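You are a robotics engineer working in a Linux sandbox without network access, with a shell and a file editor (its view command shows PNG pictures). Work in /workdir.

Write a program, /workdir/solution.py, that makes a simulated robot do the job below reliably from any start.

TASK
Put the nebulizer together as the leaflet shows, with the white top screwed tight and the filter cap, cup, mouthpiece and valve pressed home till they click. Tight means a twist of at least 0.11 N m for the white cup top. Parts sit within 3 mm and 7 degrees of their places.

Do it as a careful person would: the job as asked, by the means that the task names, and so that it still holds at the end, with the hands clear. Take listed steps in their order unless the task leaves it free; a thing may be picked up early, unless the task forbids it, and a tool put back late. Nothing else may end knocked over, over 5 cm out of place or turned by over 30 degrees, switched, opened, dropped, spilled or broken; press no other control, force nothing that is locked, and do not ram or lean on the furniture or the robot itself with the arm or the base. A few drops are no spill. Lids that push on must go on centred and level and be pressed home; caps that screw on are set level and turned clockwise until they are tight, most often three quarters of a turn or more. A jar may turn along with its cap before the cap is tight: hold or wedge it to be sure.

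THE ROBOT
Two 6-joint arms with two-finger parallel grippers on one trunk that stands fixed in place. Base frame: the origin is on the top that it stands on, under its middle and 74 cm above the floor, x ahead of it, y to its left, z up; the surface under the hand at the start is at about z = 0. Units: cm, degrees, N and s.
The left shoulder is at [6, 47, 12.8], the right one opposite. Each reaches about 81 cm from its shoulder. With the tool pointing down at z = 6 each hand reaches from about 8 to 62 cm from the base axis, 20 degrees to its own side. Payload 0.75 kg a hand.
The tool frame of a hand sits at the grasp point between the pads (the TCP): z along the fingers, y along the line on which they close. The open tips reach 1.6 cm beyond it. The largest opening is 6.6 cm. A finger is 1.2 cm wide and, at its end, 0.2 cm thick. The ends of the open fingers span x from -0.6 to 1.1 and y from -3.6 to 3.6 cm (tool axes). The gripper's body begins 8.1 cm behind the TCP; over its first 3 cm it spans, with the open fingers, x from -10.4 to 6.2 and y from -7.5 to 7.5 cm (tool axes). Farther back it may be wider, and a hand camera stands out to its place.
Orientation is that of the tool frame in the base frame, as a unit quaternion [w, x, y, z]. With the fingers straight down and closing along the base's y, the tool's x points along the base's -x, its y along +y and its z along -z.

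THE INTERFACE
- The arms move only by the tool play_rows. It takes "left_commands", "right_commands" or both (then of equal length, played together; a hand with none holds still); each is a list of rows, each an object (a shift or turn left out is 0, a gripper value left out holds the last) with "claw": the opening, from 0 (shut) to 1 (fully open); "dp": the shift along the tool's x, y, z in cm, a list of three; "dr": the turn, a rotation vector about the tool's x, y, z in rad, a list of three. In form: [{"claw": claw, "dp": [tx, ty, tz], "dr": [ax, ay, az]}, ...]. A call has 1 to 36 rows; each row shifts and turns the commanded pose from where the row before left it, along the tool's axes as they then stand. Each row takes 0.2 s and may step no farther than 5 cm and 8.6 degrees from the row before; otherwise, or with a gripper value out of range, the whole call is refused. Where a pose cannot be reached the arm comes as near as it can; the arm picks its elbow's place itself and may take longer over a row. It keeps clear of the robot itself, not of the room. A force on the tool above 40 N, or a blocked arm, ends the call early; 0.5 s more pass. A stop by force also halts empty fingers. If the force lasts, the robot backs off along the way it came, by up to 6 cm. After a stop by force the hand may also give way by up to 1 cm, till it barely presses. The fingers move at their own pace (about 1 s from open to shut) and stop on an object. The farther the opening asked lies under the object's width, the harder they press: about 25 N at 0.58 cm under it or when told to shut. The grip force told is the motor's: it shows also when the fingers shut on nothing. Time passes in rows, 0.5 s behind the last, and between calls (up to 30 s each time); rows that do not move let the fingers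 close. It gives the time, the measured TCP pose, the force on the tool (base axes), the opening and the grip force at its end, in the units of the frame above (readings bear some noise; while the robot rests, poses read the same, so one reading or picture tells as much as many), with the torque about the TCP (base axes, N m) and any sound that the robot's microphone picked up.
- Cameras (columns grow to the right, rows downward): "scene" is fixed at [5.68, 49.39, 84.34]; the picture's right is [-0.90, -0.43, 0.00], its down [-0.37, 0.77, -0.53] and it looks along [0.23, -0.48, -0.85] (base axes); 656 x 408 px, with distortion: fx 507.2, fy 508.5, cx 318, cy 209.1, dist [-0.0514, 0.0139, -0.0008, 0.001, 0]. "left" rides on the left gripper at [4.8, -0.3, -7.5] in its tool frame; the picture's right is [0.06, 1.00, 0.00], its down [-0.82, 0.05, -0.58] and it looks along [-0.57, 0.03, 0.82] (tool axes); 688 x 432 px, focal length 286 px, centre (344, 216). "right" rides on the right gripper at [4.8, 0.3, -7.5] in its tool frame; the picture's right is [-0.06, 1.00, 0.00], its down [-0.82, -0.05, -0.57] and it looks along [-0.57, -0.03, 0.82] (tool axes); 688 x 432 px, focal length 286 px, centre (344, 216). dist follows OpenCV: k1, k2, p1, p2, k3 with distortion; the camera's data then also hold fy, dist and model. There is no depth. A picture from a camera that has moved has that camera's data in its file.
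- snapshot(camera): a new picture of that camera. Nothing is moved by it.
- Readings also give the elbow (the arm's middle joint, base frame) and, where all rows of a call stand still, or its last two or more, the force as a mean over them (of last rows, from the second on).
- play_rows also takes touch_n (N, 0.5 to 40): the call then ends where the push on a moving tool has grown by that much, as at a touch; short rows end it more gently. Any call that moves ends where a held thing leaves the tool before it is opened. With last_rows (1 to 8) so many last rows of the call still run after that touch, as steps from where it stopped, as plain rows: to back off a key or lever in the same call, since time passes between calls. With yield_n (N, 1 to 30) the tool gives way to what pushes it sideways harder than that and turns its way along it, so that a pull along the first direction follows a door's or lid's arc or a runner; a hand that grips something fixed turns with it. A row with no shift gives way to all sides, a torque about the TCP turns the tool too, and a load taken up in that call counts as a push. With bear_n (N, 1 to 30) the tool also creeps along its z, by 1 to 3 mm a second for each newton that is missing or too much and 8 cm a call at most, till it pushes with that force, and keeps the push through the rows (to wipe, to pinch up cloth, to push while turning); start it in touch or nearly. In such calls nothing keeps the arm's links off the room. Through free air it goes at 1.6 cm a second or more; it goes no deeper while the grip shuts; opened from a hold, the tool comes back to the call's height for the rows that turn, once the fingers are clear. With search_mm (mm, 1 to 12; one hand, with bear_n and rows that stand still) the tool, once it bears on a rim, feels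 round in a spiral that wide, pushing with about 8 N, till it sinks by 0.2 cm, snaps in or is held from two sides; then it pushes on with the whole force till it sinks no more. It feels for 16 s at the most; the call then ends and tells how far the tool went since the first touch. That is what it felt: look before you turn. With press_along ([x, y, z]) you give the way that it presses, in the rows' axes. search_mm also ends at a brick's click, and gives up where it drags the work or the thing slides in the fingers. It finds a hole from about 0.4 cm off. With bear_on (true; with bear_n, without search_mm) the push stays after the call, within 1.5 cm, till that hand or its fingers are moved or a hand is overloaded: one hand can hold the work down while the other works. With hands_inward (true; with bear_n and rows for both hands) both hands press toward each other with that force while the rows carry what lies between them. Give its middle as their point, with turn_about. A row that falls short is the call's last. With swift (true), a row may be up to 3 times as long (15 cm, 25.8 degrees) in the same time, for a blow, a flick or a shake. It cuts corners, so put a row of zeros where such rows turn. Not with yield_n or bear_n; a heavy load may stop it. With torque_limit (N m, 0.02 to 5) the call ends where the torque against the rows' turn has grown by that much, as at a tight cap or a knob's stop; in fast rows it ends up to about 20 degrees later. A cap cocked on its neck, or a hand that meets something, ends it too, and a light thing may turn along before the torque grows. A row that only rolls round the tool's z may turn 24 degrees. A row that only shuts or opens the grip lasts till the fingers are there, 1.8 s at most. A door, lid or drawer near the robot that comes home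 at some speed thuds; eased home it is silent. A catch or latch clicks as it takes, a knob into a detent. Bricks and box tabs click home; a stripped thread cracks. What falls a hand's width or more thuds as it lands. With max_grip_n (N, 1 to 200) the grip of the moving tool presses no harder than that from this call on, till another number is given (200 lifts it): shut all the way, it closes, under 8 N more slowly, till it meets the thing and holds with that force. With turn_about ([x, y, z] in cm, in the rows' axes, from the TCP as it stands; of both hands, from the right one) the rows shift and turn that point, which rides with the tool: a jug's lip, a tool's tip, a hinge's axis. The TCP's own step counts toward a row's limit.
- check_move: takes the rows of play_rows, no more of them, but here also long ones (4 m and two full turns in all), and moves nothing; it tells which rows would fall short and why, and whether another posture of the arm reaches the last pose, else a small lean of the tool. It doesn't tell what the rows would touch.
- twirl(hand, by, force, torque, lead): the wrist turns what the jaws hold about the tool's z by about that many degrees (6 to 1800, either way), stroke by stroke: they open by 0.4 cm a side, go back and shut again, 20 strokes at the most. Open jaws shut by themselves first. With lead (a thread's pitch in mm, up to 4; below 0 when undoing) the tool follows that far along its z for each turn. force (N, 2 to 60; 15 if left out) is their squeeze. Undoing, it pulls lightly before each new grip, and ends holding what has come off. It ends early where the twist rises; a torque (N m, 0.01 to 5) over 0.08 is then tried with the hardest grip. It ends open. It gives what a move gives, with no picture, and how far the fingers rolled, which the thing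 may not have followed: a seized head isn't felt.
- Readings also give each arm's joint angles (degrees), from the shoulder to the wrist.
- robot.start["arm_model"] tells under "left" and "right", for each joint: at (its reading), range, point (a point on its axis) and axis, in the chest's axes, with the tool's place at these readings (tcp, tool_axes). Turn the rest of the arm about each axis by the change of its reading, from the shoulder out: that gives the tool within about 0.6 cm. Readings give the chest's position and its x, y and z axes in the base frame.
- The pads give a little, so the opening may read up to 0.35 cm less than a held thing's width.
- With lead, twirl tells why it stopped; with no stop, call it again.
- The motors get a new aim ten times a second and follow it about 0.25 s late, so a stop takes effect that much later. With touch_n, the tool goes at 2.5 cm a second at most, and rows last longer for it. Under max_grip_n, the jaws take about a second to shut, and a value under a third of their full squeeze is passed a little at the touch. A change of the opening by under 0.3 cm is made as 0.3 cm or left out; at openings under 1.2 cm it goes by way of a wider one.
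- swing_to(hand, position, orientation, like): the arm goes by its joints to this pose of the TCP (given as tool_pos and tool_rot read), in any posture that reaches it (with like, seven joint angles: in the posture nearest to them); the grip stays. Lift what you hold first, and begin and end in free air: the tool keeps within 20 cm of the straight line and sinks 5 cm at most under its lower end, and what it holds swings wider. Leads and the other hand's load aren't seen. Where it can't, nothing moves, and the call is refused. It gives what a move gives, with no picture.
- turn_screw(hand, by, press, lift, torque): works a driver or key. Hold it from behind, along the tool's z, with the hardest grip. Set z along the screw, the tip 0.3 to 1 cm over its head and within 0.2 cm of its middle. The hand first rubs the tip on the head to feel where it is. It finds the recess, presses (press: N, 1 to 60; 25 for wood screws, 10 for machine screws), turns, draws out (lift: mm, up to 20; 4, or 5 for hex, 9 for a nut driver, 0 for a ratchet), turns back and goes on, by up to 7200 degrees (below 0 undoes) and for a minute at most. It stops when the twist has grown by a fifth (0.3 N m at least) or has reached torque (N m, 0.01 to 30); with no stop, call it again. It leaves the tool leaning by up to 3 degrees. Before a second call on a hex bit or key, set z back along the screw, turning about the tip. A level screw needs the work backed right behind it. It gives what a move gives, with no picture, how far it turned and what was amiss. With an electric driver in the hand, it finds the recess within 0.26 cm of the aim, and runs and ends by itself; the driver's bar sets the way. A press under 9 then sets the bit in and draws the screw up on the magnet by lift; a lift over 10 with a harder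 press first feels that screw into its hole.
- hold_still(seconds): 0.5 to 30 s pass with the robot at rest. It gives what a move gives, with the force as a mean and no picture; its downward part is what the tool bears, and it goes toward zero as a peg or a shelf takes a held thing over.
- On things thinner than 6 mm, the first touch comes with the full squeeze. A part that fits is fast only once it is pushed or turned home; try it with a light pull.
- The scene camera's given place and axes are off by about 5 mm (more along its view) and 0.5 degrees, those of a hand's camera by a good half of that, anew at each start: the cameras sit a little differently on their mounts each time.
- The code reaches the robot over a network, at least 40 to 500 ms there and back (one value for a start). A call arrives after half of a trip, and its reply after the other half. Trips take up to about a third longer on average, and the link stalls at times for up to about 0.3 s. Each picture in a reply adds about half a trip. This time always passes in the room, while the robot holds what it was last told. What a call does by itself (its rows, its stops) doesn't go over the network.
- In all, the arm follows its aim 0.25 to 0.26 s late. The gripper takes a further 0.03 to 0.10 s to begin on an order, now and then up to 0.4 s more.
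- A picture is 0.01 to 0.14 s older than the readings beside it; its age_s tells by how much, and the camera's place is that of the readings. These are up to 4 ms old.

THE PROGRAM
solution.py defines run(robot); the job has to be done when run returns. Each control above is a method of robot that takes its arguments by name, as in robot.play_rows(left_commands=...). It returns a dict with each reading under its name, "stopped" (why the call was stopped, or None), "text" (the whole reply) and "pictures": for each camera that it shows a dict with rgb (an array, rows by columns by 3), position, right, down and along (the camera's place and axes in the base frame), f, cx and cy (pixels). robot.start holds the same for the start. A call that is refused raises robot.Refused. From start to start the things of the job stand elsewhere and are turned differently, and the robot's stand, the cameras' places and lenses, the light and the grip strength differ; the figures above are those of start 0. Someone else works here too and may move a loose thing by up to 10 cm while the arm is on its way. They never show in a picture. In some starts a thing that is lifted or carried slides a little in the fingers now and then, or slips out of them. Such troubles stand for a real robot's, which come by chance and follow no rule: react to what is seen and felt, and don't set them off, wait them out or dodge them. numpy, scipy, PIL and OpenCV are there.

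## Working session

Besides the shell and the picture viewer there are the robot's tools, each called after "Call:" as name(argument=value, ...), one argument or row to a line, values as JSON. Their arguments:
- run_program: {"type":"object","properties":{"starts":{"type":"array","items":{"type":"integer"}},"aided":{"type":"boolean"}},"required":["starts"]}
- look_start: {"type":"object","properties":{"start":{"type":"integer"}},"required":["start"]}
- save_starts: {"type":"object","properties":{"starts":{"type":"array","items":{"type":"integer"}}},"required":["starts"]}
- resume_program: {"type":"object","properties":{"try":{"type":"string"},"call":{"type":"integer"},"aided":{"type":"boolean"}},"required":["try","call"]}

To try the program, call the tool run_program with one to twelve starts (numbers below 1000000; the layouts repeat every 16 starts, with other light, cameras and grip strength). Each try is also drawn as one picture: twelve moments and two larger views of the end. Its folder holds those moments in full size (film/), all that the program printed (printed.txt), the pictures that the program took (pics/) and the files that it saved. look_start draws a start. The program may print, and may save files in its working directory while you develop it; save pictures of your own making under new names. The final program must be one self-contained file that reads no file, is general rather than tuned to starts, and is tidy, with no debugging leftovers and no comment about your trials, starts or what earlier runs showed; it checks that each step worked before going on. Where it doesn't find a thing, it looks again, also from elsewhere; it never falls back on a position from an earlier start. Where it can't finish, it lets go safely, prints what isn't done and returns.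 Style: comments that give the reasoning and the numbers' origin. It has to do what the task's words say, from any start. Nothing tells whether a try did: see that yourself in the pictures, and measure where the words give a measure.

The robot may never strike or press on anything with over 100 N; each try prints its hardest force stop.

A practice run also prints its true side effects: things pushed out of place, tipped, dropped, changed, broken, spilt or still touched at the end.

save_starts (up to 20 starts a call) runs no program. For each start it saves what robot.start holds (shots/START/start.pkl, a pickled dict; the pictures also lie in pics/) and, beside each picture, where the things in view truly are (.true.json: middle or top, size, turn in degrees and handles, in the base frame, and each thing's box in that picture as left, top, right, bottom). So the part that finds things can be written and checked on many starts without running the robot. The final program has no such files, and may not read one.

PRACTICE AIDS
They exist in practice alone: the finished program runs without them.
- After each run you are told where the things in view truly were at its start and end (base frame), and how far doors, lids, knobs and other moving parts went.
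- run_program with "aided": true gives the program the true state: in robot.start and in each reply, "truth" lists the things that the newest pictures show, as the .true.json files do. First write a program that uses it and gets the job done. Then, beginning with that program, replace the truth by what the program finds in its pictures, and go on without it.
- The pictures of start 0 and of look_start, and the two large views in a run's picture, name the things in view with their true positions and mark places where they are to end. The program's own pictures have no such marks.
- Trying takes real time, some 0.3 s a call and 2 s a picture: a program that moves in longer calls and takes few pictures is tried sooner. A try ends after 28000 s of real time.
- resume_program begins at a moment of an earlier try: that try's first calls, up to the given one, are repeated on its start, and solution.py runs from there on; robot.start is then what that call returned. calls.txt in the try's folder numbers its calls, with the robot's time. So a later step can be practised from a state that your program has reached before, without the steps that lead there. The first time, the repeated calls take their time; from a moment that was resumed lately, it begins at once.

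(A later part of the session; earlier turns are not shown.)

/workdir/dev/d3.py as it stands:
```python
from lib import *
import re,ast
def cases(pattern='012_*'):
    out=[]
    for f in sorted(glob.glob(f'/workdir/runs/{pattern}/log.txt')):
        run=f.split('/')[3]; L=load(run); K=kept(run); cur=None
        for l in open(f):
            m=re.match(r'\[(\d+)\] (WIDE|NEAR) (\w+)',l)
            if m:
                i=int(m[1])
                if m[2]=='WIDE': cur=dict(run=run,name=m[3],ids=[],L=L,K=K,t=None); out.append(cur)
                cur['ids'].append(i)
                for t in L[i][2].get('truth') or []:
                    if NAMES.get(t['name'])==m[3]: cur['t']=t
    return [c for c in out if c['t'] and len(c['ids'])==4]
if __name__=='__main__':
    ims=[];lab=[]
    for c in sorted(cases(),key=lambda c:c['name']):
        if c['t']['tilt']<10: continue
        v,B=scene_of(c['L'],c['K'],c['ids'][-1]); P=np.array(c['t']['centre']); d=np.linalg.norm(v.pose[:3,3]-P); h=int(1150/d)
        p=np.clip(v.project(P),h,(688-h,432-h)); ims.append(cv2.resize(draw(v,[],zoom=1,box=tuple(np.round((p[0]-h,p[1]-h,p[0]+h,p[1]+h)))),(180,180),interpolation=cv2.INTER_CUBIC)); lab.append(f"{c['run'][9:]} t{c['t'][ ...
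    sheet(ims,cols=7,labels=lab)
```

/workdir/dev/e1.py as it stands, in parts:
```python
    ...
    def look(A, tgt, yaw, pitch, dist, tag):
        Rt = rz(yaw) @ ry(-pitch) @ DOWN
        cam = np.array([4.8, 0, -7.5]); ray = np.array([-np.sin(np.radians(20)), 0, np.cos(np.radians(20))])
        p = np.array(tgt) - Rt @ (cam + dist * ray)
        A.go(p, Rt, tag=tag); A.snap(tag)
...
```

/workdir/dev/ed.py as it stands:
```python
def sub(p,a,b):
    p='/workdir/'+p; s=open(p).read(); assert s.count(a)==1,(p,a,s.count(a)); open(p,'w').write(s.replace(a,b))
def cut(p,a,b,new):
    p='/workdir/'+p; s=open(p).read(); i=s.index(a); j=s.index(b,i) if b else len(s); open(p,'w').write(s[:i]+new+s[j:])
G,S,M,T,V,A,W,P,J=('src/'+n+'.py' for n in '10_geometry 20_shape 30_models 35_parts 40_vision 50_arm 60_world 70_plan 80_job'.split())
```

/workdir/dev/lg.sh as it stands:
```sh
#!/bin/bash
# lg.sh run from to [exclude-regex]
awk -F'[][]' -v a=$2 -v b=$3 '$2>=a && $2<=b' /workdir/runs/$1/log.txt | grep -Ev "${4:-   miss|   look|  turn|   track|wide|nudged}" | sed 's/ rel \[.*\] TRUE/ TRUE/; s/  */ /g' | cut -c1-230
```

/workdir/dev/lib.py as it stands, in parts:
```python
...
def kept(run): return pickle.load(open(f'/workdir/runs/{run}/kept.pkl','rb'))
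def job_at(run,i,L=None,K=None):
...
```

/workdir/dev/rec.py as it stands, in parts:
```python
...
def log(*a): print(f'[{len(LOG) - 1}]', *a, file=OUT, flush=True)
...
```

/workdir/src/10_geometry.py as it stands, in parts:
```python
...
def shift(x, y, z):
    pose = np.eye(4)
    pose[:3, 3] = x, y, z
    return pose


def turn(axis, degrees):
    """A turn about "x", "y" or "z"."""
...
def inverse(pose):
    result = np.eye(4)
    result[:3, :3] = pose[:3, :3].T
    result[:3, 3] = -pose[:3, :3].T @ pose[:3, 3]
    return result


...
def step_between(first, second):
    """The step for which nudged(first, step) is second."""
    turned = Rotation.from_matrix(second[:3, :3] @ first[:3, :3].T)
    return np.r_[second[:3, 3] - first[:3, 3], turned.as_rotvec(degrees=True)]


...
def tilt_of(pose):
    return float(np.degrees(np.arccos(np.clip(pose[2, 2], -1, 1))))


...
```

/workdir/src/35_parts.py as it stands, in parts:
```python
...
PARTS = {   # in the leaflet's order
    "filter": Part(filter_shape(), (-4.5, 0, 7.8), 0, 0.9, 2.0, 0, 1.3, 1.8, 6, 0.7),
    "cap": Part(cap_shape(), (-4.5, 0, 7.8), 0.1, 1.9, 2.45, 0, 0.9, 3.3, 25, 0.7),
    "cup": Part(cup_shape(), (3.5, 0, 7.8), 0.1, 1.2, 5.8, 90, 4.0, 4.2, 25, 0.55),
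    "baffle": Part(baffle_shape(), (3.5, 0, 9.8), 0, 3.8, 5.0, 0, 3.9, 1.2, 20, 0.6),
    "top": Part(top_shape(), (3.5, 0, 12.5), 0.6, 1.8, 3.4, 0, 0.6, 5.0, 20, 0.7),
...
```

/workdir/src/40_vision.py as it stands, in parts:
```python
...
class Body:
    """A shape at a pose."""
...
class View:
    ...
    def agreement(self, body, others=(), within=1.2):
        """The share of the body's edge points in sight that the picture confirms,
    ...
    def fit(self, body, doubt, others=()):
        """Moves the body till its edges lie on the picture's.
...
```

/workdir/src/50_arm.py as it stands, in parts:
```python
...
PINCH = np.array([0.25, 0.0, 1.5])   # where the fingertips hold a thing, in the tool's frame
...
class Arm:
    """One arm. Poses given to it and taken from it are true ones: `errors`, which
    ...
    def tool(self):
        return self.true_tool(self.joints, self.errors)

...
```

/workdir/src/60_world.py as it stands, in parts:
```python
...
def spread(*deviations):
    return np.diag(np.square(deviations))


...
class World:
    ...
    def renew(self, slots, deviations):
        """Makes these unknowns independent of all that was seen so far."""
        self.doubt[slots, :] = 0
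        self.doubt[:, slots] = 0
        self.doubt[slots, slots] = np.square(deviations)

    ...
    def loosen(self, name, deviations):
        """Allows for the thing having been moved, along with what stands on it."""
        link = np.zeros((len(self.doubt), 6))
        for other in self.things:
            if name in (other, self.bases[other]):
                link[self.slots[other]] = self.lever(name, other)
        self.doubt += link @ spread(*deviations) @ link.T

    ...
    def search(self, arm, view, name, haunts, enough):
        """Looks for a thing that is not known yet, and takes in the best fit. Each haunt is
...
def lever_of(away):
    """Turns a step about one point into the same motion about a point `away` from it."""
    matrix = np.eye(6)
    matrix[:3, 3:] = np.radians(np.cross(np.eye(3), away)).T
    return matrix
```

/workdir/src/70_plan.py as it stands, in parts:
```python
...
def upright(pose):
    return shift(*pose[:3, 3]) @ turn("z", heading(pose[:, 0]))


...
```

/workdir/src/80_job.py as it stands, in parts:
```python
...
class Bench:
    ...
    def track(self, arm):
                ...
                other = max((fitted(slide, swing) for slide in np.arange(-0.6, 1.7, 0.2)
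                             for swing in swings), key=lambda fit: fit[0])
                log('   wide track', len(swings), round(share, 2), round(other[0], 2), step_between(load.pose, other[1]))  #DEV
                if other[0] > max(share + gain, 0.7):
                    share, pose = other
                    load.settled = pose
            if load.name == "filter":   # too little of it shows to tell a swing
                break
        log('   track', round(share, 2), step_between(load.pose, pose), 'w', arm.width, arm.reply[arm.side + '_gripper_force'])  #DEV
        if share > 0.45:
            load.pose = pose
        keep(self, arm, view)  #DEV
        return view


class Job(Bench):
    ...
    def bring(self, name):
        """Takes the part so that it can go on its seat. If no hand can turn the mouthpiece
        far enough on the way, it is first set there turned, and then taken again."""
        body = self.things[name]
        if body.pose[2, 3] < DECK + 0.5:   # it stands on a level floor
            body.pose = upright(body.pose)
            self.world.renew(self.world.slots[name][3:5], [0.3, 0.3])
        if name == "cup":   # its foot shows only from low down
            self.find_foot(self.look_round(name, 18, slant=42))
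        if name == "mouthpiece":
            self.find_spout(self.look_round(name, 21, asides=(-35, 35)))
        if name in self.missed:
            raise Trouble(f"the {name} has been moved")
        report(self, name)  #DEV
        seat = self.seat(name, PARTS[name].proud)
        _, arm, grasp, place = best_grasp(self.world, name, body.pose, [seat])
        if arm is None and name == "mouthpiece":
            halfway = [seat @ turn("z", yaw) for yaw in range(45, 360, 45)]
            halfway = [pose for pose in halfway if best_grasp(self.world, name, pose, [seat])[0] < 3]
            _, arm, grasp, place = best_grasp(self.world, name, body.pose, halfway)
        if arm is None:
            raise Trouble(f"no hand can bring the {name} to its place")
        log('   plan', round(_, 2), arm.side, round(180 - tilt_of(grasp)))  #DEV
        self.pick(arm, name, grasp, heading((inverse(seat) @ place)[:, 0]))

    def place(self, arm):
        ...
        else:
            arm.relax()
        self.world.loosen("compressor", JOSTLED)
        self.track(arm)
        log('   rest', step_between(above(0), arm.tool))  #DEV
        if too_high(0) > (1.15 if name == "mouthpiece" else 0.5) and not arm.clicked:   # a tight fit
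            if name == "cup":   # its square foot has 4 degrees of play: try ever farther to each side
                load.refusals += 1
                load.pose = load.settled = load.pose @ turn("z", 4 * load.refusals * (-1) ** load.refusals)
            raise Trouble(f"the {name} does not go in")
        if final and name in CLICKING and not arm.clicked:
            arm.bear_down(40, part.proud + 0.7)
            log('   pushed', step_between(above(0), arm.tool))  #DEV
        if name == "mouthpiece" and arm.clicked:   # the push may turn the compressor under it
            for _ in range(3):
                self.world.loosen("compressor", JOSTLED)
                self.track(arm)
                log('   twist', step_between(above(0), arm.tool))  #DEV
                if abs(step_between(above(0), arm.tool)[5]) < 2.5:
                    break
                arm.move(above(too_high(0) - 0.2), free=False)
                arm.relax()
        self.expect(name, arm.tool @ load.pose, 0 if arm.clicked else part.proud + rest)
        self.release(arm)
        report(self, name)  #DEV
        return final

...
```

```bash
cd /workdir/dev && cat > kv1.py <<'EOF'
SPIN=float(os.environ.get('SPIN',2)); GAIN=float(os.environ.get('GAIN',0.05)); SW=float(os.environ.get('SW',1.5))
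def track(self, arm):
    view, load = self.look(arm), arm.load
    local = copy.copy(view)
    local.pose = inverse(arm.tool) @ view.pose
    others = [Body(body.shape, inverse(arm.tool) @ body.pose) for body in self.things.values()]
    def fitted(slide, swing):
        seen = Body(load.shape, shift(*PINCH - slide * arm.tool[2, :3]) @ turn("y", swing) @ shift(*-PINCH) @ load.settled)
        lever = lever_of(seen.pose[:3, 3] - PINCH)
        spin = np.r_[0, 0, 0, seen.pose[:3, 2]] * SPIN * (load.name == 'mouthpiece')
        local.fit(seen, lever @ spread(0.06, 0.03, 0.08, 0.7, SW, 0.7) @ lever.T + np.outer(spin, spin), others)
        return local.agreement(seen, others, 1.0)[0], seen.pose
    share, pose = fitted(0, 0)
    for slides, swings, gain in (([0], [-3, 3], GAIN), (np.arange(-0.6, 1.7, 0.2), [0], 0.1), (np.arange(-0.6, 1.7, 0.2), [-12, -8, -4, 4, 8, 12], 0.15)):
        if load.name == 'filter' and any(swings): continue
        if share < 0.92 - gain:
            other = max((fitted(slide, swing) for slide in slides for swing in swings), key=lambda fit: fit[0])
            if other[0] > max(share + gain, 0.7):
                share, pose = other
                load.settled = pose
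    if share > 0.45:
        load.pose = pose
EOF
(for s in 2 4; do echo SPIN $s; SPIN=$s GAIN=1 python3 k2.py mouthpiece kv1.py -v | awk 'END{print}'; done; SPIN=3 python3 k2.py mouthpiece kv1.py -v ) > /tmp/o1 2>&1 & (for n in cup baffle cap; do python3 k2.py $n kv1.py -v; done) > /tmp/o2 2>&1; wait; cat /tmp/o1 /tmp/o2
```

```text
SPIN 2
mouthpiece 42 mean [-0.04 -0.    0.02] rms xyz [0.071, 0.061, 0.067] tilt rms 0.63 max 1.8 yaw rms 0.55
SPIN 4
mouthpiece 42 mean [-0.04 -0.    0.01] rms xyz [0.073, 0.061, 0.065] tilt rms 0.58 max 1.8 yaw rms 0.54
015_start17 404 [-0.11 -0.13 -0.05  0.    0.55 -0.02]
015_start18 388 [-0.15 -0.04  0.04  1.    0.39 -0.22]
015_start31 443 [-0.1   0.12  0.01  0.    0.35 -0.09]
017_start33 380 [-0.11 -0.12 -0.02  0.    0.26  0.23]
017_start37 368 [-0.14  0.06 -0.04  0.    0.04  0.95]
017_start41 441 [-0.06 -0.03  0.17  4.    0.59  1.94]
022_start116 385 [ 0.09 -0.08 -0.02  0.    0.21 -0.45]
022_start143 409 [-0.01  0.12  0.32  3.    1.34  0.04]
022_start26 469 [ 0.09 -0.09  0.07  1.    0.26 -0.3 ]
024_start169 416 [-0.11 -0.08  0.06  1.    2.04  0.49]
024_start63 380 [-0.15  0.1  -0.02  0.    0.41 -0.09]
mouthpiece 42 mean [-0.03 -0.    0.03] rms xyz [0.065, 0.062, 0.074] tilt rms 0.77 max 3.4 yaw rms 0.50
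016_start21 214 [ 0.02 -0.11  0.07  0.    0.2   1.05]
017_start41 135 [ 0.11  0.07  0.    0.    0.22 -0.04]
022_start143 139 [ 0.13  0.06  0.01  0.    0.18 -2.  ]
023_start38 255 [  0.22   0.04   0.15   2.     0.03 -18.08]
024_start60 126 [-0.    0.12 -0.02  1.    0.13 -1.33]
cup 41 mean [0.03 0.   0.02] rms xyz [0.052, 0.048, 0.037] tilt rms 0.60 max 2.0 yaw rms 3.58
015_start17 202 [ 0.09 -0.02  0.05  1.    2.94  0.  ]
017_start33 173 [ 0.17 -0.06  0.13  4.    3.92  0.  ]
017_start46 186 [-0.11 -0.04 -0.02  2.    1.86  0.  ]
022_start116 171 [-0.17 -0.   -0.17  1.    0.37  0.  ]
022_start161 204 [ 0.16 -0.01  0.1   5.    0.7   0.  ]
022_start26 241 [-0.14 -0.04 -0.04  1.    0.08  0.  ]
023_start42 201 [-0.19 -0.07 -0.16  1.    0.72  0.  ]
024_start51 201 [-0.13  0.08 -0.05  1.    0.28  0.  ]
024_start58 257 [-0.29 -0.01 -0.33  1.    1.06  0.  ]
baffle 40 mean [-0.02 -0.01 -0.02] rms xyz [0.094, 0.043, 0.088] tilt rms 0.97 max 4.3 yaw rms 0.00
022_start143 82 [-0.14 -0.04 -0.09  1.    0.26  0.  ]
022_start161 79 [0.07 0.1  0.05 0.   0.03 0.  ]
023_start19 107 [  0.05   0.02  -0.14 180.     0.33   0.  ]
cap 43 mean [-0.   -0.    0.03] rms xyz [0.055, 0.039, 0.06] tilt rms 27.41 max 179.7 yaw rms 0.00
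```

```bash
cd /workdir/dev && (for n in cup mouthpiece top; do SW=2.5 GAIN=1 python3 k2.py $n kv1.py; done; python3 k2.py top kv1.py ) > /tmp/o1 2>&1 & (for n in baffle cap valve filter; do SW=2.5 GAIN=1 python3 k2.py $n kv1.py; done;  python3 k2.py valve kv1.py) > /tmp/o2 2>&1; wait; cat /tmp/o1 /tmp/o2; ./lg.sh 023_start38 180 262 "   miss|nudged|   in |push " | cut -c1-170
```

```text
cup 41 mean [0.03 0.   0.02] rms xyz [0.053, 0.049, 0.04] tilt rms 0.97 max 4.8 yaw rms 3.58
mouthpiece 42 mean [-0.04 -0.    0.02] rms xyz [0.067, 0.062, 0.069] tilt rms 0.88 max 3.3 yaw rms 0.57
top 40 mean [ 0.03 -0.01  0.04] rms xyz [0.043, 0.043, 0.036] tilt rms 0.54 max 1.7 yaw rms 0.00
top 40 mean [ 0.03 -0.01  0.04] rms xyz [0.043, 0.043, 0.035] tilt rms 0.48 max 1.5 yaw rms 0.00
python3.13: can't open file '/workdir/k2.py': [Errno 2] No such file or directory
python3.13: can't open file '/workdir/k2.py': [Errno 2] No such file or directory
python3.13: can't open file '/workdir/k2.py': [Errno 2] No such file or directory
python3.13: can't open file '/workdir/k2.py': [Errno 2] No such file or directory
python3.13: can't open file '/workdir/k2.py': [Errno 2] No such file or directorybash: ./lg.sh: No such file or directory
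```

```bash
cd /workdir/dev; python3 k2.py valve kv1.py; ./lg.sh 023_start38 180 262 "   miss|nudged|   in |push " | cut -c1-170
```

```text
valve 34 mean [-0.02  0.01  0.02] rms xyz [0.056, 0.043, 0.049] tilt rms 0.83 max 1.9 yaw rms 0.00
[181] look left left =1.00
[181] wide track 1 0.75 0.76 [ 0.01 -0.01 -0.01 0.07 -0.2 -0.11]
[181] wide track 6 0.75 0.75 [ 0.01 -0.01 0. -0.01 -0.51 -0.08]
[181] track 0.75 [ 0. -0.01 0. 0.04 -0.17 -0.1 ] w 4.05 22.0
[186] look left left =1.00
[188] look left left =1.00
[188] == fit cup 2
[188] -- find cup [26.7 15.09 2.82]
[191] look left compr=0.79 left =1.00 right=1.00 top=1.00 mouth=0.71
[191] search cup [183, 120, 40, -15] (array([27.04, 14.69, 2.37]), 90)
[193] look left compr=0.84 left =1.00 right=0.90 cup=0.96 baffl=1.00 top=1.00 mouth=0.83 valve=0.93
[195] look left compr=0.92 left =0.99 cup=0.86
[195] EST cup [26.88 14.92 2.37] yaw 118.6 tilt 91.3 TRUE [29.3, 16.5, 2.5] yaw 120.0 tilt 90 z [-0.5, 5.5]
[195] off cup [ 5.84 -18.18 -5.43] 91.2 -44.5
[195] stand up cup left 91 48 40 3 [30.43 17.35 0.47]
[199] look left left =0.95 cup=0.87
[201] look left left =1.00 cup=0.72
[203] look left left =1.00 cup=0.77
[205] look left left =1.00 cup=0.95
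[205] EST cup [26.85 14.9 2.45] yaw 119.5 tilt 90.5 TRUE [29.3, 16.5, 2.5] yaw 120.0 tilt 90 z [-0.5, 5.5]
[206] shut 4.05 22.4
[208] look left left =1.00
[208] track 0.84 [-0.12 -0. 0.14 -0.24 0.47 -0.15] w 4.05 22.6
[211] look left compr=1.00 left =1.00
[211] wide track 1 0.69 0.76 [-0.07 -0.02 0.12 0.42 -0.3 0.32]
[211] wide track 6 0.69 0.89 [0.36 0.01 0.7 0.1 7.05 0.06]
[211] track 0.89 [0.36 0.01 0.7 0.1 7.05 0.06] w 4.05 22.7
[216] look left left =1.00
[218] look left left =1.00
[218] == fit cup 3
[218] -- find cup [30.43 17.35 0.47]
[221] look left compr=0.88 left =1.00
[221] search cup [84, 83, -16, -22] (array([31.55, 17.12, 0.25]), 0)
[223] look left compr=0.81 left =1.00 right=0.82 cup=0.78 baffl=0.98 valve=1.00
[225] look left left =1.00 cup=0.80
[225] EST cup [31.4 17.14 0.37] yaw 0.2 tilt 7.4 TRUE [30.9, 17.8, 3.3] yaw -18.0 tilt 0 z [0.4, 6.2]
[225] off cup [ 2.21 -21.64 -7.43] 7.5 -162.9
[227] look left compr=1.00 left =0.99 cup=0.80
[229] look left left =0.95 cup=0.76
[231] look left left =1.00 cup=0.87
[231] EST cup [31.24 17.32 0.25] yaw -0.2 tilt 0.8 TRUE [30.9, 17.8, 3.3] yaw -18.0 tilt 0 z [0.4, 6.2]
[231] plan 0.75 left 10
[234] look left compr=0.76 left =1.00 cup=0.51
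[236] look left compr=0.69 left =1.00 cup=0.56
[238] look left compr=0.66 left =1.00 cup=0.59
[240] look left compr=0.67 left =1.00 cup=0.57
[240] EST cup [31.2 17.38 0.21] yaw -0.2 tilt 0.9 TRUE [30.9, 17.8, 3.3] yaw -18.0 tilt 0 z [0.4, 6.2]
[241] shut 4.09 22.8
[243] look left left =1.00
[243] wide track 1 0.69 0.69 [-0.07 -0.01 0.01 -0.03 -1.03 -0. ]
[243] wide track 6 0.69 0.72 [ 0.44 -0.02 -0.21 0.03 5.41 -0. ]
[243] track 0.69 [-0.07 -0.01 0.01 -0.03 -1.03 -0. ] w 4.09 22.2
[245] look left compr=0.86 right=0.93
[245] wide track 1 0.72 0.72 [-0.01 0. -0. -0.16 -0.16 0.02]
[245] wide track 6 0.72 0.74 [ 0.47 -0. -0.21 -0.1 5.85 0.03]
[245] track 0.72 [-0.01 0. -0. -0.16 -0.16 0.02] w 4.09 23.1
[247] look left compr=0.88 right=0.96 baffl=1.00 mouth=0.83
[247] wide track 1 0.64 0.66 [-0. -0. -0.04 -0.02 -0.27 0. ]
[247] wide track 6 0.64 0.62 [ 0.58 0. -0.21 -0.01 8.09 0.01]
[247] track 0.64 [-0. -0.01 -0.01 0.07 -0.1 -0.01] w 4.09 23.0
[249] look left compr=0.86 right=1.00 top=0.99 mouth=0.84
[249] wide track 1 0.51 0.51 [ 0. 0. 0.01 -0.03 0.08 0. ]
[249] wide track 6 0.51 0.64 [ 0.52 -0.01 -0.24 0.08 6.34 -0. ]
[249] track 0.51 [ 0. 0. 0.01 -0.03 0.08 0. ] w 4.09 23.3
[251] look left compr=0.84 right=1.00 top=0.99 mouth=0.84
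[251] wide track 1 0.5 0.51 [ 0. 0.01 -0.03 -0.1 -0.19 0.02]
[251] wide track 6 0.5 0.67 [ 0.47 -0.01 -0.23 0.13 5.45 -0.02]
[251] track 0.5 [ 0. -0.01 -0. 0. 0.03 -0. ] w 4.09 22.8
[253] look left compr=0.86 right=1.00 top=0.99 mouth=0.83
[253] wide track 1 0.52 0.52 [-0. 0.01 0. -0.06 -0.04 0.01]
[253] wide track 6 0.52 0.65 [ 0.5 -0. -0.24 0.14 5.96 -0.01]
[253] track 0.52 [-0. 0.01 0. -0.06 -0.04 0.01] w 4.09 22.6
[255] look left compr=0.84 right=1.00 top=0.98 mouth=0.83
[255] wide track 1 0.54 0.54 [ 0. -0. -0. 0.01 0.01 -0. ]
[255] wide track 6 0.54 0.65 [ 0.5 -0.01 -0.24 0.22 6.16 -0.03]
[255] track 0.54 [ 0. -0. -0. 0.01 0.01 -0. ] w 4.09 23.1
[255] lined [-0.02 -0.01 0. -0.01 0.03 0.08]
[261] look left compr=0.79 right=1.00 top=1.00 mouth=0.77
[261] wide track 1 0.55 0.55 [ 0.09 -0. -0.07 0.23 1.62 -0.03]
[261] wide track 6 0.55 0.65 [ 0.43 -0.04 -0.31 0.51 4.07 -0.11]
[261] track 0.55 [ 0.09 -0. -0.07 0.23 1.62 -0.03] w 4.09 22.5
[261] rest [ 0.17 -0.07 0.97 0.07 0.39 0.01]
[261] TROUBLE the cup does not go in
[262] == fit cup 4
```

```bash
cd /workdir/dev; for f in ../runs/*/log.txt; do n=$(grep -c "   twist" $f); [ $n -gt 1 ] && { echo $f; grep -A1 "   twist" $f | grep -E "twist|EST" | sed 's/  */ /g'| cut -c1-150; }; done; cat > e_tmp.py <<'EOF'
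from ed import *
cut(J,'''        def fitted(slide, swing):''','''        log('   track', round''','''        def fitted(slide, swing):
            seen = Body(load.shape, shift(*PINCH - slide * arm.tool[2, :3]) @ turn("y", swing)
                        @ shift(*-PINCH) @ load.settled)
            lever = lever_of(seen.pose[:3, 3] - PINCH)
            doubt = lever @ spread(0.06, 0.03, 0.08, 0.7, 1.5, 0.7) @ lever.T
            if load.name == "mouthpiece":   # its spout shows how far it has rolled on the pads
                doubt[3:, 3:] += 2.5 ** 2 * np.outer(seen.pose[:3, 2], seen.pose[:3, 2])
            local.fit(seen, doubt, others)
            return local.agreement(seen, others, 1.0)[0], seen.pose
        share, pose = fitted(0, 0)
        # It may have slid down between the pads, or have swung about them. The bolder the
        # guess, the better it must fit. Too little of a thin part shows to tell a small swing.
        slides = np.arange(-0.6, 1.7, 0.2)
        for guesses, gain, thin in ((product([0], (-3, 3)), 0.05, ("filter", "baffle")),
                                    (product(slides, [0]), 0.1, ()),
                                    (product(slides, (-12, -8, -4, 4, 8, 12)), 0.15, ("filter",))):
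            if share < 0.92 - gain and load.name not in thin:
                other = max((fitted(*guess) for guess in guesses), key=lambda fit: fit[0])
                log('   wide track', gain, round(share, 2), round(other[0], 2), step_between(load.pose, other[1]))  #DEV
                if other[0] > max(share + gain, 0.7):
                    share, pose = other
                    load.settled = pose
''')
sub(J,'''            body.pose = upright(body.pose)
''','''            rim = shift(0, 0, PARTS[name].height)   # of which the pictures tell most
            self.world.loosen(name, tilt_of(body.pose) * np.array([0.04, 0.04, 0.04, 0, 0, 0]))
            body.pose = upright(body.pose @ rim) @ inverse(rim)
''')
sub(J,'''        if name == "mouthpiece" and arm.clicked:   # the push may turn the compressor under it
''','''        if final and name == "mouthpiece":   # the push may turn it, or the compressor under it
''')
sub(J,'''arm.tool)[5]) < 2.5:''','''arm.tool)[5]) < 2:''')
sub(J,'''                load.pose = load.settled = load.pose @ turn("z", 4 * load.refusals * (-1) ** load.refusals)
''','''                load.pose = load.pose @ turn("z", 5 * load.refusals * (-1) ** load.refusals)
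                load.settled = load.pose
''')
EOF
python3 e_tmp.py; rm e_tmp.py; ./lg.sh 023_start19 60 110 "   miss|nudged|   in |push |wide" | cut -c1-170
```

```text
../runs/015_start18/log.txt
[413] twist [-0.13 -0.03 -0.44 0.86 -3.11 -3.33]
[416] twist [ 0.03 0.02 -0.39 -0.44 -0.36 -1.92]
[61] look left compr=0.77 left =1.00 cap=0.98 cup=0.97 valve=0.68
[63] look left left =0.99 cap=0.99 cup=0.81
[65] look left left =0.98 cap=0.95
[67] look left left =0.94 cap=0.90
[67] EST cap [28.86 24.35 0.38] yaw 0.1 tilt 0.1 TRUE [28.9, 24.1, 1.6] yaw -107.0 tilt 0 z [0.4, 2.9]
[68] shut 3.18 23.5
[70] look left left =1.00 cup=0.85
[70] track 0.92 [0.04 0.02 0.02 0.01 0.4 0. ] w 3.18 22.4
[71] DROP cap 0.68 [33.74 14.92 12.61]
[72] # play_rows ['heard: thud']
[74] TROUBLE the cap slipped out of the fingers
[76] == fit cap 1
[76] -- find cap [33.91 14.68 0. ]
[79] look left compr=0.85 left =1.00 cup=0.88
[79] search cap [73, 71, 69, -2] (array([29.64, 13.71, 0.25]), 0)
[81] look left compr=0.89 left =1.00 right=0.98 cap=0.93 baffl=0.97 mouth=0.91 valve=1.00
[83] look left compr=0.94 left =0.99 cap=0.91 cup=0.87
[83] EST cap [29.89 13.87 0.18] yaw -0.0 tilt 0.2 TRUE [30.0, 13.6, 1.2] yaw 95.0 tilt 180 z [0.0, 2.5]
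[83] off cap [-7.4 -0.89 -7.6 ] 0.2 72.7
[83] EST cap [29.89 13.87 0.18] yaw -0.0 tilt 0.0 TRUE [30.0, 13.6, 1.2] yaw 95.0 tilt 180 z [0.0, 2.5]
[83] plan 1.35 left 10
[86] look left compr=0.82 left =1.00 cap=0.89 mouth=0.75
[88] look left compr=0.89 left =0.98 cap=0.95
[90] look left compr=0.79 left =1.00 cap=0.93
[92] look left cap=0.91
[92] EST cap [29.91 13.9 0.17] yaw 0.0 tilt 0.0 TRUE [30.0, 13.6, 1.2] yaw 95.0 tilt 180 z [0.0, 2.5]
[93] shut 3.18 22.4
[95] look left compr=0.91 left =0.98
[95] track 0.94 [-0.01 0.01 0.02 -0.01 0.07 0. ] w 3.18 22.7
[97] look left compr=0.83
[97] track 0.94 [-0.02 0.01 0.04 -0.05 -0.06 0.01] w 3.18 22.8
[99] look left compr=0.84 right=0.98 top=0.94
[99] track 0.87 [-0.05 0.01 0.06 -0.09 -0.41 0.02] w 3.18 22.1
[101] look left compr=0.89
[101] track 0.87 [ 0.02 -0.01 -0.01 0.05 0.38 -0. ] w 3.18 22.8
[103] look left compr=0.89
[103] track 0.89 [ 0. 0. -0. -0.02 0.01 0. ] w 3.18 22.3
[105] look left compr=0.91
[105] track 0.93 [ 0. -0. 0. 0.03 0.02 -0. ] w 3.18 22.4
[107] look left compr=0.94
[107] track 0.94 [ 0. 0. 0. -0. 0.07 -0. ] w 3.18 22.6
[107] lined [-0.01 0.05 0.01 -0.07 0.1 -0.03]
```

```bash
cd /workdir/dev; cat show.py; grep -n "def cap_shape" -A14 ../src/30_models.py; sed -n '/def fallen_shape/,$p' ../src/30_models.py | tail -14; sed -n 1,75p ../src/20_shape.py; python3 show.py 023_start19 61 79 83 88 -n -z:cap
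```

```text
"""show.py RUN idx... : overlay of believed poses; -f full, -n no overlay, -z:NAME zoom on a thing"""
from lib import *
run=sys.argv[1]; L=load(run); K=pickle.load(open(f'/workdir/runs/{run}/kept.pkl','rb'))
full='-f' in sys.argv; ids=[int(a) for a in sys.argv[2:] if a[0]!='-']; ims=[]; z=[a[3:] for a in sys.argv if a.startswith('-z:')]
for i in ids:
    v,B=scene_of(L,K,i)
    box=(184,0,504,300); zoom=1.25
    if z: c=v.project(carry(B[z[0]].pose,(0,0,1.5))); c=np.clip(c,60,(628,372)); box=(c[0]-60,c[1]-60,c[0]+60,c[1]+60); zoom=3
    for b in ([[]] if '-n' in sys.argv else [[],list(B.values())] if '-b' in sys.argv else [list(B.values())]):
        ims.append(draw(v,b,zoom=1) if full else draw(v,b,zoom=zoom,box=tuple(np.round(box))))
sheet(ims,cols=(2 if len(ims)<=4 else 3) if full else min(4,len(ims)),labels=np.repeat(ids,len(ims)//len(ids)).tolist())
108:def cap_shape():
109-    shape = Shape()
110-    shape.rim(2.3, 1.645, BLUE, "far")
111-    shape.rim(2.3, 1.645, EITHER, "crease")
112-    shape.rim(0.04, 1.645, BLUE, "near")
113-    shape.flanks(0.04, 2.3, 1.645, BLUE)
114-    shape.tube(0.04, 2.3, SOLID, 1.645)
115-    return shape
116-
117-
118-def cup_shape():
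119-    shape = Shape()
120-    shape.rim(5.77, 2.08, BRIGHT, "far")
121-    shape.rim(5.77, 1.89, BRIGHT, hole=True)
122-    shape.rim(1.94, 2.09, EITHER, "crease")
    shape = spout_shape(look) if name == "mouthpiece" else Shape()
    for low, high, radius in drums:
        shape.prism(loop(radius, (0, 0), 0.15)[0], low, high, look)
        shape.tube(low, high, SOLID, radius)
    if name == "cup":
        shape.prism(loop(0.2, (1.2, 1.2), 0.15)[0], 0, 1.4, look)
        shape.box((-1.3, -1.3, 0), (1.3, 1.3, 1.95))
    if name == "cap":   # its hollow tells it from one that stands the right way up
        shape.rim(0.04, 1.33, BRIGHT, hole=True)
    if name == "valve":
        shape.rim(1.85, 0.82, BLUE)
    return shape


# --------------------------------------------------------------------------
# Models of the things: the edges that they show and the solids that hide edges.
# --------------------------------------------------------------------------

# How an edge looks: a channel of View, and whether that channel is higher (1)
# or lower (-1) inside the edge than outside it; 0 allows either.
BRIGHT, DARK, EITHER = (0, 1), (0, -1), (0, 0)
BLUE, ORANGE, GREEN, GRAY = (1, 1), (1, -1), (2, 1), (3, 1)
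WHITE, PALE = (4, 1), (4, 0)
SOLID = -1   # the inner radius of a tube that has no bore


def loop(radius, core, spacing):
    """Points and outward normals round a rectangle of half sizes `core`,
    grown by `radius`: a circle if the core is 0, a rectangle if the radius is."""
    points, normals = [], []
    for quarter in range(4):
        out, along = turn("z", 90 * quarter)[:3, :2].T
        depth, length = core if quarter % 2 == 0 else core[::-1]
        count = int(2 * length / spacing)
        for share in (np.arange(count) + 0.5) / max(count, 1):
            points.append(out * (depth + radius) + along * length * (2 * share - 1))
            normals.append(out)
        count = int(np.ceil(1.5 * radius / spacing))
        for angle in (np.arange(count) + 0.5) / max(count, 1) * np.pi / 2:
            normal = out * np.cos(angle) + along * np.sin(angle)
            points.append(out * depth + along * length + normal * radius)
            normals.append(normal)
    return np.array(points), np.array(normals)


class Shape:
    """A thing in its own frame: origin in the middle of its foot, z up."""

    def __init__(self):
        self.edges, self.tubes, self.boxes = [], [], []

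    def joined(self, other, offset=(0, 0, 0)):
        """One shape of this and another, which stands at `offset`."""
        offset = np.array(offset, float)

        def moved(seen_from, eye):
            points, *rest = seen_from(eye - offset)
            return points + offset, *rest
        shape = Shape()
        shape.edges = self.edges + [(partial(moved, edge), look) for edge, look in other.edges]
        shape.tubes = self.tubes + [(low + offset[2], high + offset[2], inner, outer, at + offset[:2])
                                    for low, high, inner, outer, at in other.tubes]
        shape.boxes = self.boxes + [(low + offset, high + offset) for low, high in other.boxes]
        return shape

    def rim(self, z, radius, look, side="all", at=(0, 0), core=(0, 0), hole=False,
            spacing=0.16):
        """A level edge. It may count only where its wall faces the eye ("near")
        or faces away ("far"). A "crease" is a near edge whose wall is seen
        broadly enough to be told from the wall's other edge."""
        points, normals = loop(radius, core, spacing)
        points = points + (*at, z)
        normals = -normals if hole else normals
        tangents = np.cross(UP, normals)
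        low, high = {"all": (-2, 2), "near": (0, 2), "far": (-2, 0), "crease": (0.17, 2)}[side]

        def seen_from(eye):
            facing = np.sum(unit(eye - points) * normals, 1)
            return points, tangents, normals, (facing > low) & (facing <= high)
        self.edges.append((seen_from, look))

    def line(self, first, last, outward, look, spacing=0.16):
        first, last = np.array(first, float), np.array(last, float)
        count = int(np.ceil(np.linalg.norm(last - first) / spacing))
        points = first + np.outer((np.arange(count) + 0.5) / count, last - first)
        fixed = (points, np.tile(unit(last - first), (count, 1)),
                 np.tile(np.array(outward, float), (count, 1)), np.ones(count, bool))
        self.edges.append((lambda eye: fixed, look))
Traceback (most recent call last):
  File "/workdir/dev/show.py", line 8, in <module>
    if z: c=v.project(carry(B[z[0]].pose,(0,0,1.5))); c=np.clip(c,60,(628,372)); box=(c[0]-60,c[1]-60,c[0]+60,c[1]+60); zoom=3
                            ~^^^^^^
KeyError: 'cap'
```

View /tmp/a.png

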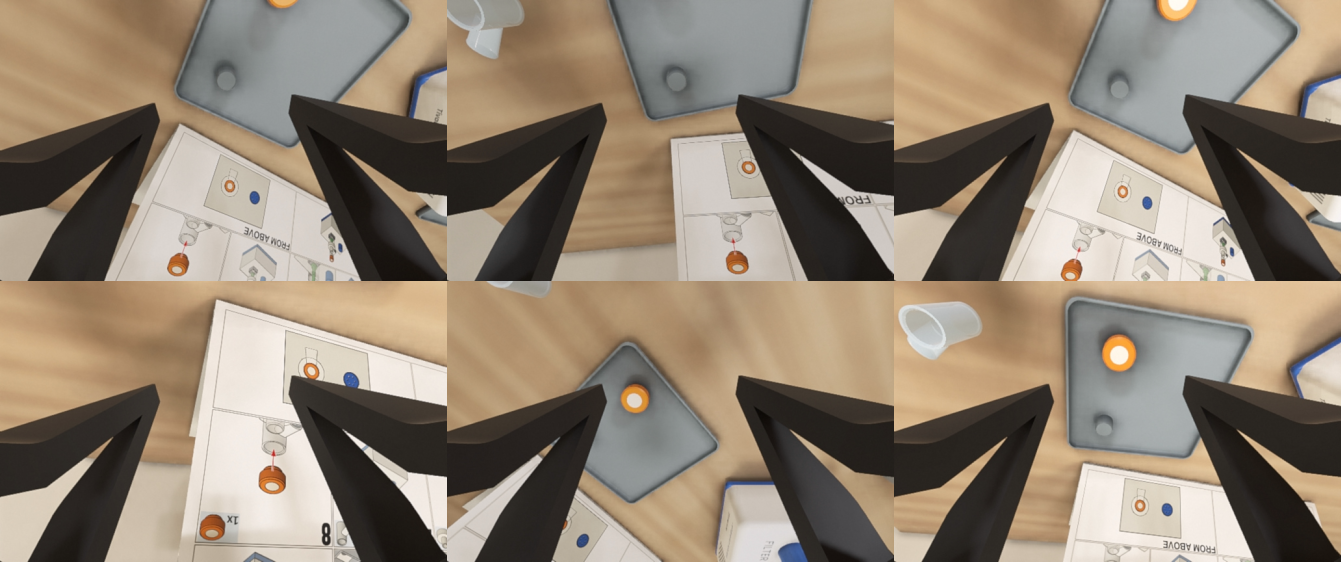

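```bash
cd /workdir/dev; python3 show.py 023_start19 61 81 83 88 -n -z:cap
```

```text
(no output)
```

View /tmp/a.png

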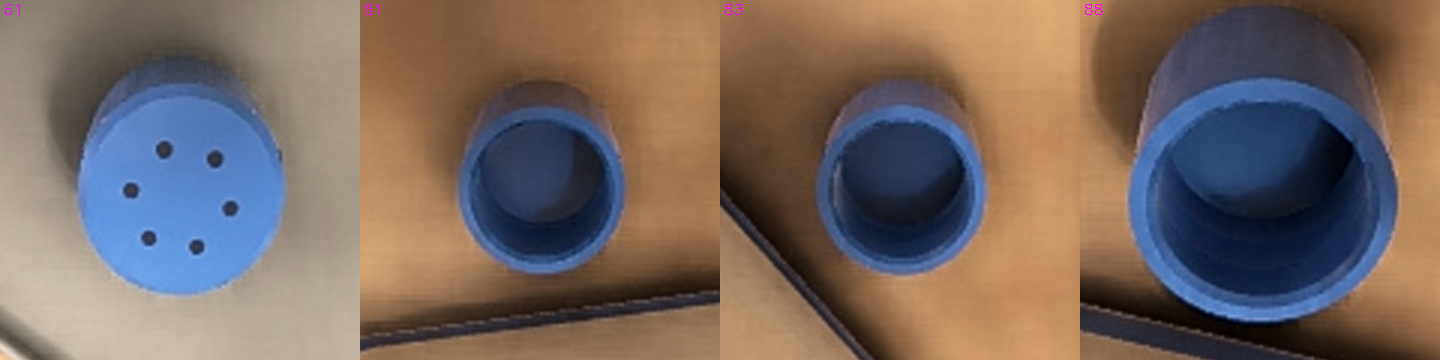

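```bash
cd /workdir/dev; cat d5.py; cat > t1.py <<'EOF'
from lib import *
import time
run,i,name=sys.argv[1],int(sys.argv[2]),sys.argv[3]; pt=np.array([*map(float,sys.argv[4:6]),0])
L=load(run); K=kept(run); job,v=job_at(run,i,L,K); arm=[a for a in job.arms if a.side==K[i]['side']][0]
for a in job.arms: job.world.renew(job.world.slots[a],Arm.ERRORS*0.1)
job.world.cands=[]; t=time.time(); print(job.search(arm,v,name,pt,12,dropped=True),time.time()-t)
for c in sorted(job.world.cands,key=lambda c:-c[0])[:8]: print(np.array(c[:5]),c[5][:3,3],round(tilt_of(c[5])))
EOF
python3 t1.py 023_start19 79 cap 33.9 14.7; grep -n "mouthpiece" ../runs/023_start40/log.txt | grep -E "find|search|stand|EST|DROP|TROUBLE" | cut -d: -f2- | sed 's/  */ /g' | cut -c1-170 | head -24
```

```text
from d3 import *
import time, lib
from multiprocessing import Pool
cv2.setNumThreads(1); lib.log=lambda *a:None
def work(k):
    c=C[k]; name=c['name']; t=c['t']; i=c['ids'][1]
    job,v=job_at(c['run'],i,c['L'],c['K']); arm=job.arms[c['K'][i]['side']=='right']
    job.things['compressor'].shape=FURNITURE['compressor']; job.things.pop(name,None); job.things.pop('leaflet',None)
    for a in job.arms: job.world.renew(job.world.slots[a],Arm.ERRORS*.05)
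    v.pose=arm.true_camera(arm.errors)
    P=np.array(t['centre']); t0=time.time(); job.world.cands=[]
    job.search(arm,v,name,P,8,dropped=True)
    fits=[(*f[:5],np.linalg.norm(carry(f[5],(0,0,PARTS[name].height/2))-P),tilt_of(f[5])) for f in job.world.cands]
    fits.sort(key=lambda f:-f[0]); ok=lambda f:f[5]<(2.6 if name=='mouthpiece' else 1.6) and abs(f[6]-t['tilt'])<22
    g=next((f for f in fits if ok(f)),None); w=next((f for f in fits if not ok(f)),None); F=lambda f:'none' if f is None else '%.0f %.2f n%d/%d s%.0f d%.1f t%.0f'%f
    return f"{'  ' if fits and g is fits[0] else 'XX'} {name[:5]} s{c['run'][9:]}#{i} z{P[2]:.0f} t{t['tilt']} | {F(g)} | {F(w)} | {time.time()-t0:.0f}s"
C=sorted(cases(),key=lambda c:c['name'])
with Pool(2) as p:
    for l in p.imap(work,range(len(C))): print(l,flush=True)
   search cap [84, 74, 71, 13] (array([29.85, 13.95,  2.6 ]), 180)
True 4.5492517948150635
[ 83.79   0.82 125.   152.     0.71] [29.9  13.96  2.86] 179
[74.49  0.92 85.   92.    0.01] [29.92 13.89  0.24] 0
[71.01  0.91 84.   93.    0.99] [29.92 13.89  0.22] 0
[ 12.77   0.89  56.   111.    32.73] [38.74  0.02  7.11] 26
[0] TODROP {np.str_('baffle'), np.str_('mouthpiece')}
[7] search mouthpiece [37] (array([ 36.92, -20.05, 0.25]), 0)
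[22] EST mouthpiece [ 36.9 -20.16 0.33] yaw -80.1 tilt 0.0 TRUE [35.8, -20.3, 2.7] yaw -80.0 tilt 0 z [0.4, 4.9]
[544] EST mouthpiece [ 36.81 -20.18 0.39] yaw -80.0 tilt 0.0 TRUE [35.8, -20.4, 2.7] yaw -80.0 tilt 0 z [0.4, 4.9]
[553] EST mouthpiece [ 36.8 -20.17 0.39] yaw -80.4 tilt 0.1 TRUE [35.8, -20.4, 2.7] yaw -80.0 tilt 0 z [0.4, 4.9]
[557] DROP mouthpiece 0.77 [32.51 -0.88 19.15]
[560] TROUBLE the mouthpiece slipped out of the fingers
[562] -- find mouthpiece [32.65 -1.12 0. ]
[565] search mouthpiece [21, 14, 9] (array([31.49, 1.57, 12.3 ]), 180)
[571] search mouthpiece [22] (array([46.55, 0.31, 7.79]), 0)
[577] search mouthpiece [15, 15, 6] (array([31.47, 3.74, 9.21]), 90)
[583] search mouthpiece [-4] (array([45.66, 9.21, 9.21]), 90)
[589] search mouthpiece [50, 33] (array([46.14, -6.76, 12.58]), 155)
[594] search mouthpiece [] []
[596] search mouthpiece [0] (array([39.77, 4.96, 7.79]), 0)
[601] search mouthpiece [] []
[603] search mouthpiece [44, 42, 40, 9] (array([30.83, 3.76, 9.21]), 90)
[608] EST mouthpiece [31.15 3.96 8.7 ] yaw -155.0 tilt 92.5 TRUE [11.4, -27.2, 2.1] yaw -177.0 tilt 162 z [-0.9, 5.2]
[608] stand up mouthpiece right 93 40 48 5 [ 35.3 -12.8 0.5]
[614] -- find mouthpiece [31.15 3.96 8.7 ]
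[617] search mouthpiece [73, 71, 34, 0] (array([47.66, -5.67, 12.58]), 155)
[624] search mouthpiece [51, 28, 20] (array([36.62, -6.3 , 7.79]), 0)
[629] search mouthpiece [22, 12, 11, 1] (array([31.45, 3.74, 9.21]), 90)
[634] search mouthpiece [] []
```

```bash
cd /workdir/dev; ./lg.sh 023_start20 86 110 "nudged|   in |push |wide" | cut -c1-170; python3 show.py 023_start20 99 101 103 106 -n; grep -n "def tray_shape" -A16 ../src/30_models.py; grep -n "def distance" -A16 ../src/20_shape.py; grep -n "FINGER_OUTLINE =" -B3 -A5 ../src/30_models.py
```

```text
[87] == fit cap 2
[87] -- find cap [20.29 18.38 2.7 ]
[90] look left compr=0.77 left =0.94 right=0.90 cup=0.89 baffl=0.92 top=0.97 mouth=0.83 valve=0.99
[90] search cap [121, 120, 118, 115] (array([20.14, 18.53, 2.6 ]), 180)
[92] look left compr=0.77 left =1.00 right=0.97 cap=0.92 cup=0.90 baffl=0.97 top=1.00 mouth=0.85 valve=0.94
[94] look left compr=0.83 left =0.99 cap=0.93
[94] EST cap [20.23 18.45 2.79] yaw -0.4 tilt 179.1 TRUE [25.5, 14.8, 13.7] yaw -127.0 tilt 0 z [12.5, 15.0]
[94] off cap [ 15.12 -13.93 -5.04] 179.1 -152.3
[94] stand up cap left 179 48 40 93 [25.41 30.47 2.11]
[97] look left compr=1.00 left =0.90 cap=0.80 cup=0.83
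[98] miss [ 0.21 0.04 0.02 0.29 -0.17 0.19]
[99] look left compr=1.00 left =0.91 cap=0.87
[100] miss [ 0.04 -0.16 0.01 -0.01 -0.22 -0.04]
[101] look left left =1.00 cap=0.83
[102] miss [-0.05 -0.04 -0.03 -0.15 0.17 -0.22]
[103] look left left =0.93 cap=0.89
[103] EST cap [20.25 18.42 2.57] yaw 0.4 tilt 179.3 TRUE [25.5, 14.8, 13.7] yaw -127.0 tilt 0 z [12.5, 15.0]
[104] shut 3.45 21.6
[106] look left compr=0.97 left =0.00 cup=0.25
[106] track 0.57 [ 0.06 -0.01 0.03 0.31 1.03 -0.37] w 3.45 21.8
[107] # play_rows ['heard: thud']
[109] look left left =0.01
[109] track 0.08 [ 0.06 -0. 0.1 -0.15 0.8 0.18] w 3.15 23.0
60:def tray_shape():
61-    shape = Shape()
62-    shape.rim(1.02, 1.25, GRAY, "far", core=(7.235, 7.235), spacing=0.3)
63-    shape.rim(0.37, 1.25, GRAY, "near", core=(7.19, 7.19), spacing=0.3)
64-    for low, high in ((-8.4, -8.1), (8.1, 8.4)):
65-        shape.box((low, -8.1, 0), (high, 8.1, 1.02))
66-        shape.box((-8.1, low, 0), (8.1, high, 1.02))
67-    return shape
68-
69-
70-def peg_shape():
71-    shape = Shape()
72-    shape.tube(0, 1.6, SOLID, 1.05)
73-    return shape
74-
75-
76-def leaflet_shape():
164:    def distance(self, points):
165-        """How far the nearest of the points is from the solids."""
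166-        gaps = [np.maximum(low - points, points - high) for low, high in self.boxes]
167-        for low, high, inner, outer, at in self.tubes:
168-            polar = np.c_[np.linalg.norm(points[:, :2] - at, axis=1), points[:, 2]]
169-            gaps.append(np.maximum((inner, low) - polar, polar - (outer, high)))
170-        return min((np.linalg.norm(np.maximum(gap, 0), axis=1).min() for gap in gaps), default=99.0)
171-
172-
2-
3-# The finger on the tool's +y side, with its pad at y = 0: its outline as the hand's
4-# camera sees it, from the root of the pad over the tip to the back of the knuckle.
5:FINGER_OUTLINE = np.array([
6-    (-3.85, 1.01, -9.0), (-0.18, 0.03, 1.6), (0.79, 0.03, 1.6), (0.79, 0.16, 1.6),
7-    (1.57, 1.7, -2.0), (1.75, 2.0, -3.2), (1.75, 9.0, -3.2), (1.75, 9.0, -9.0)])
8-DECK = 7.81        # the compressor's top
9-TRAY_FLOOR = 0.38
10-
```

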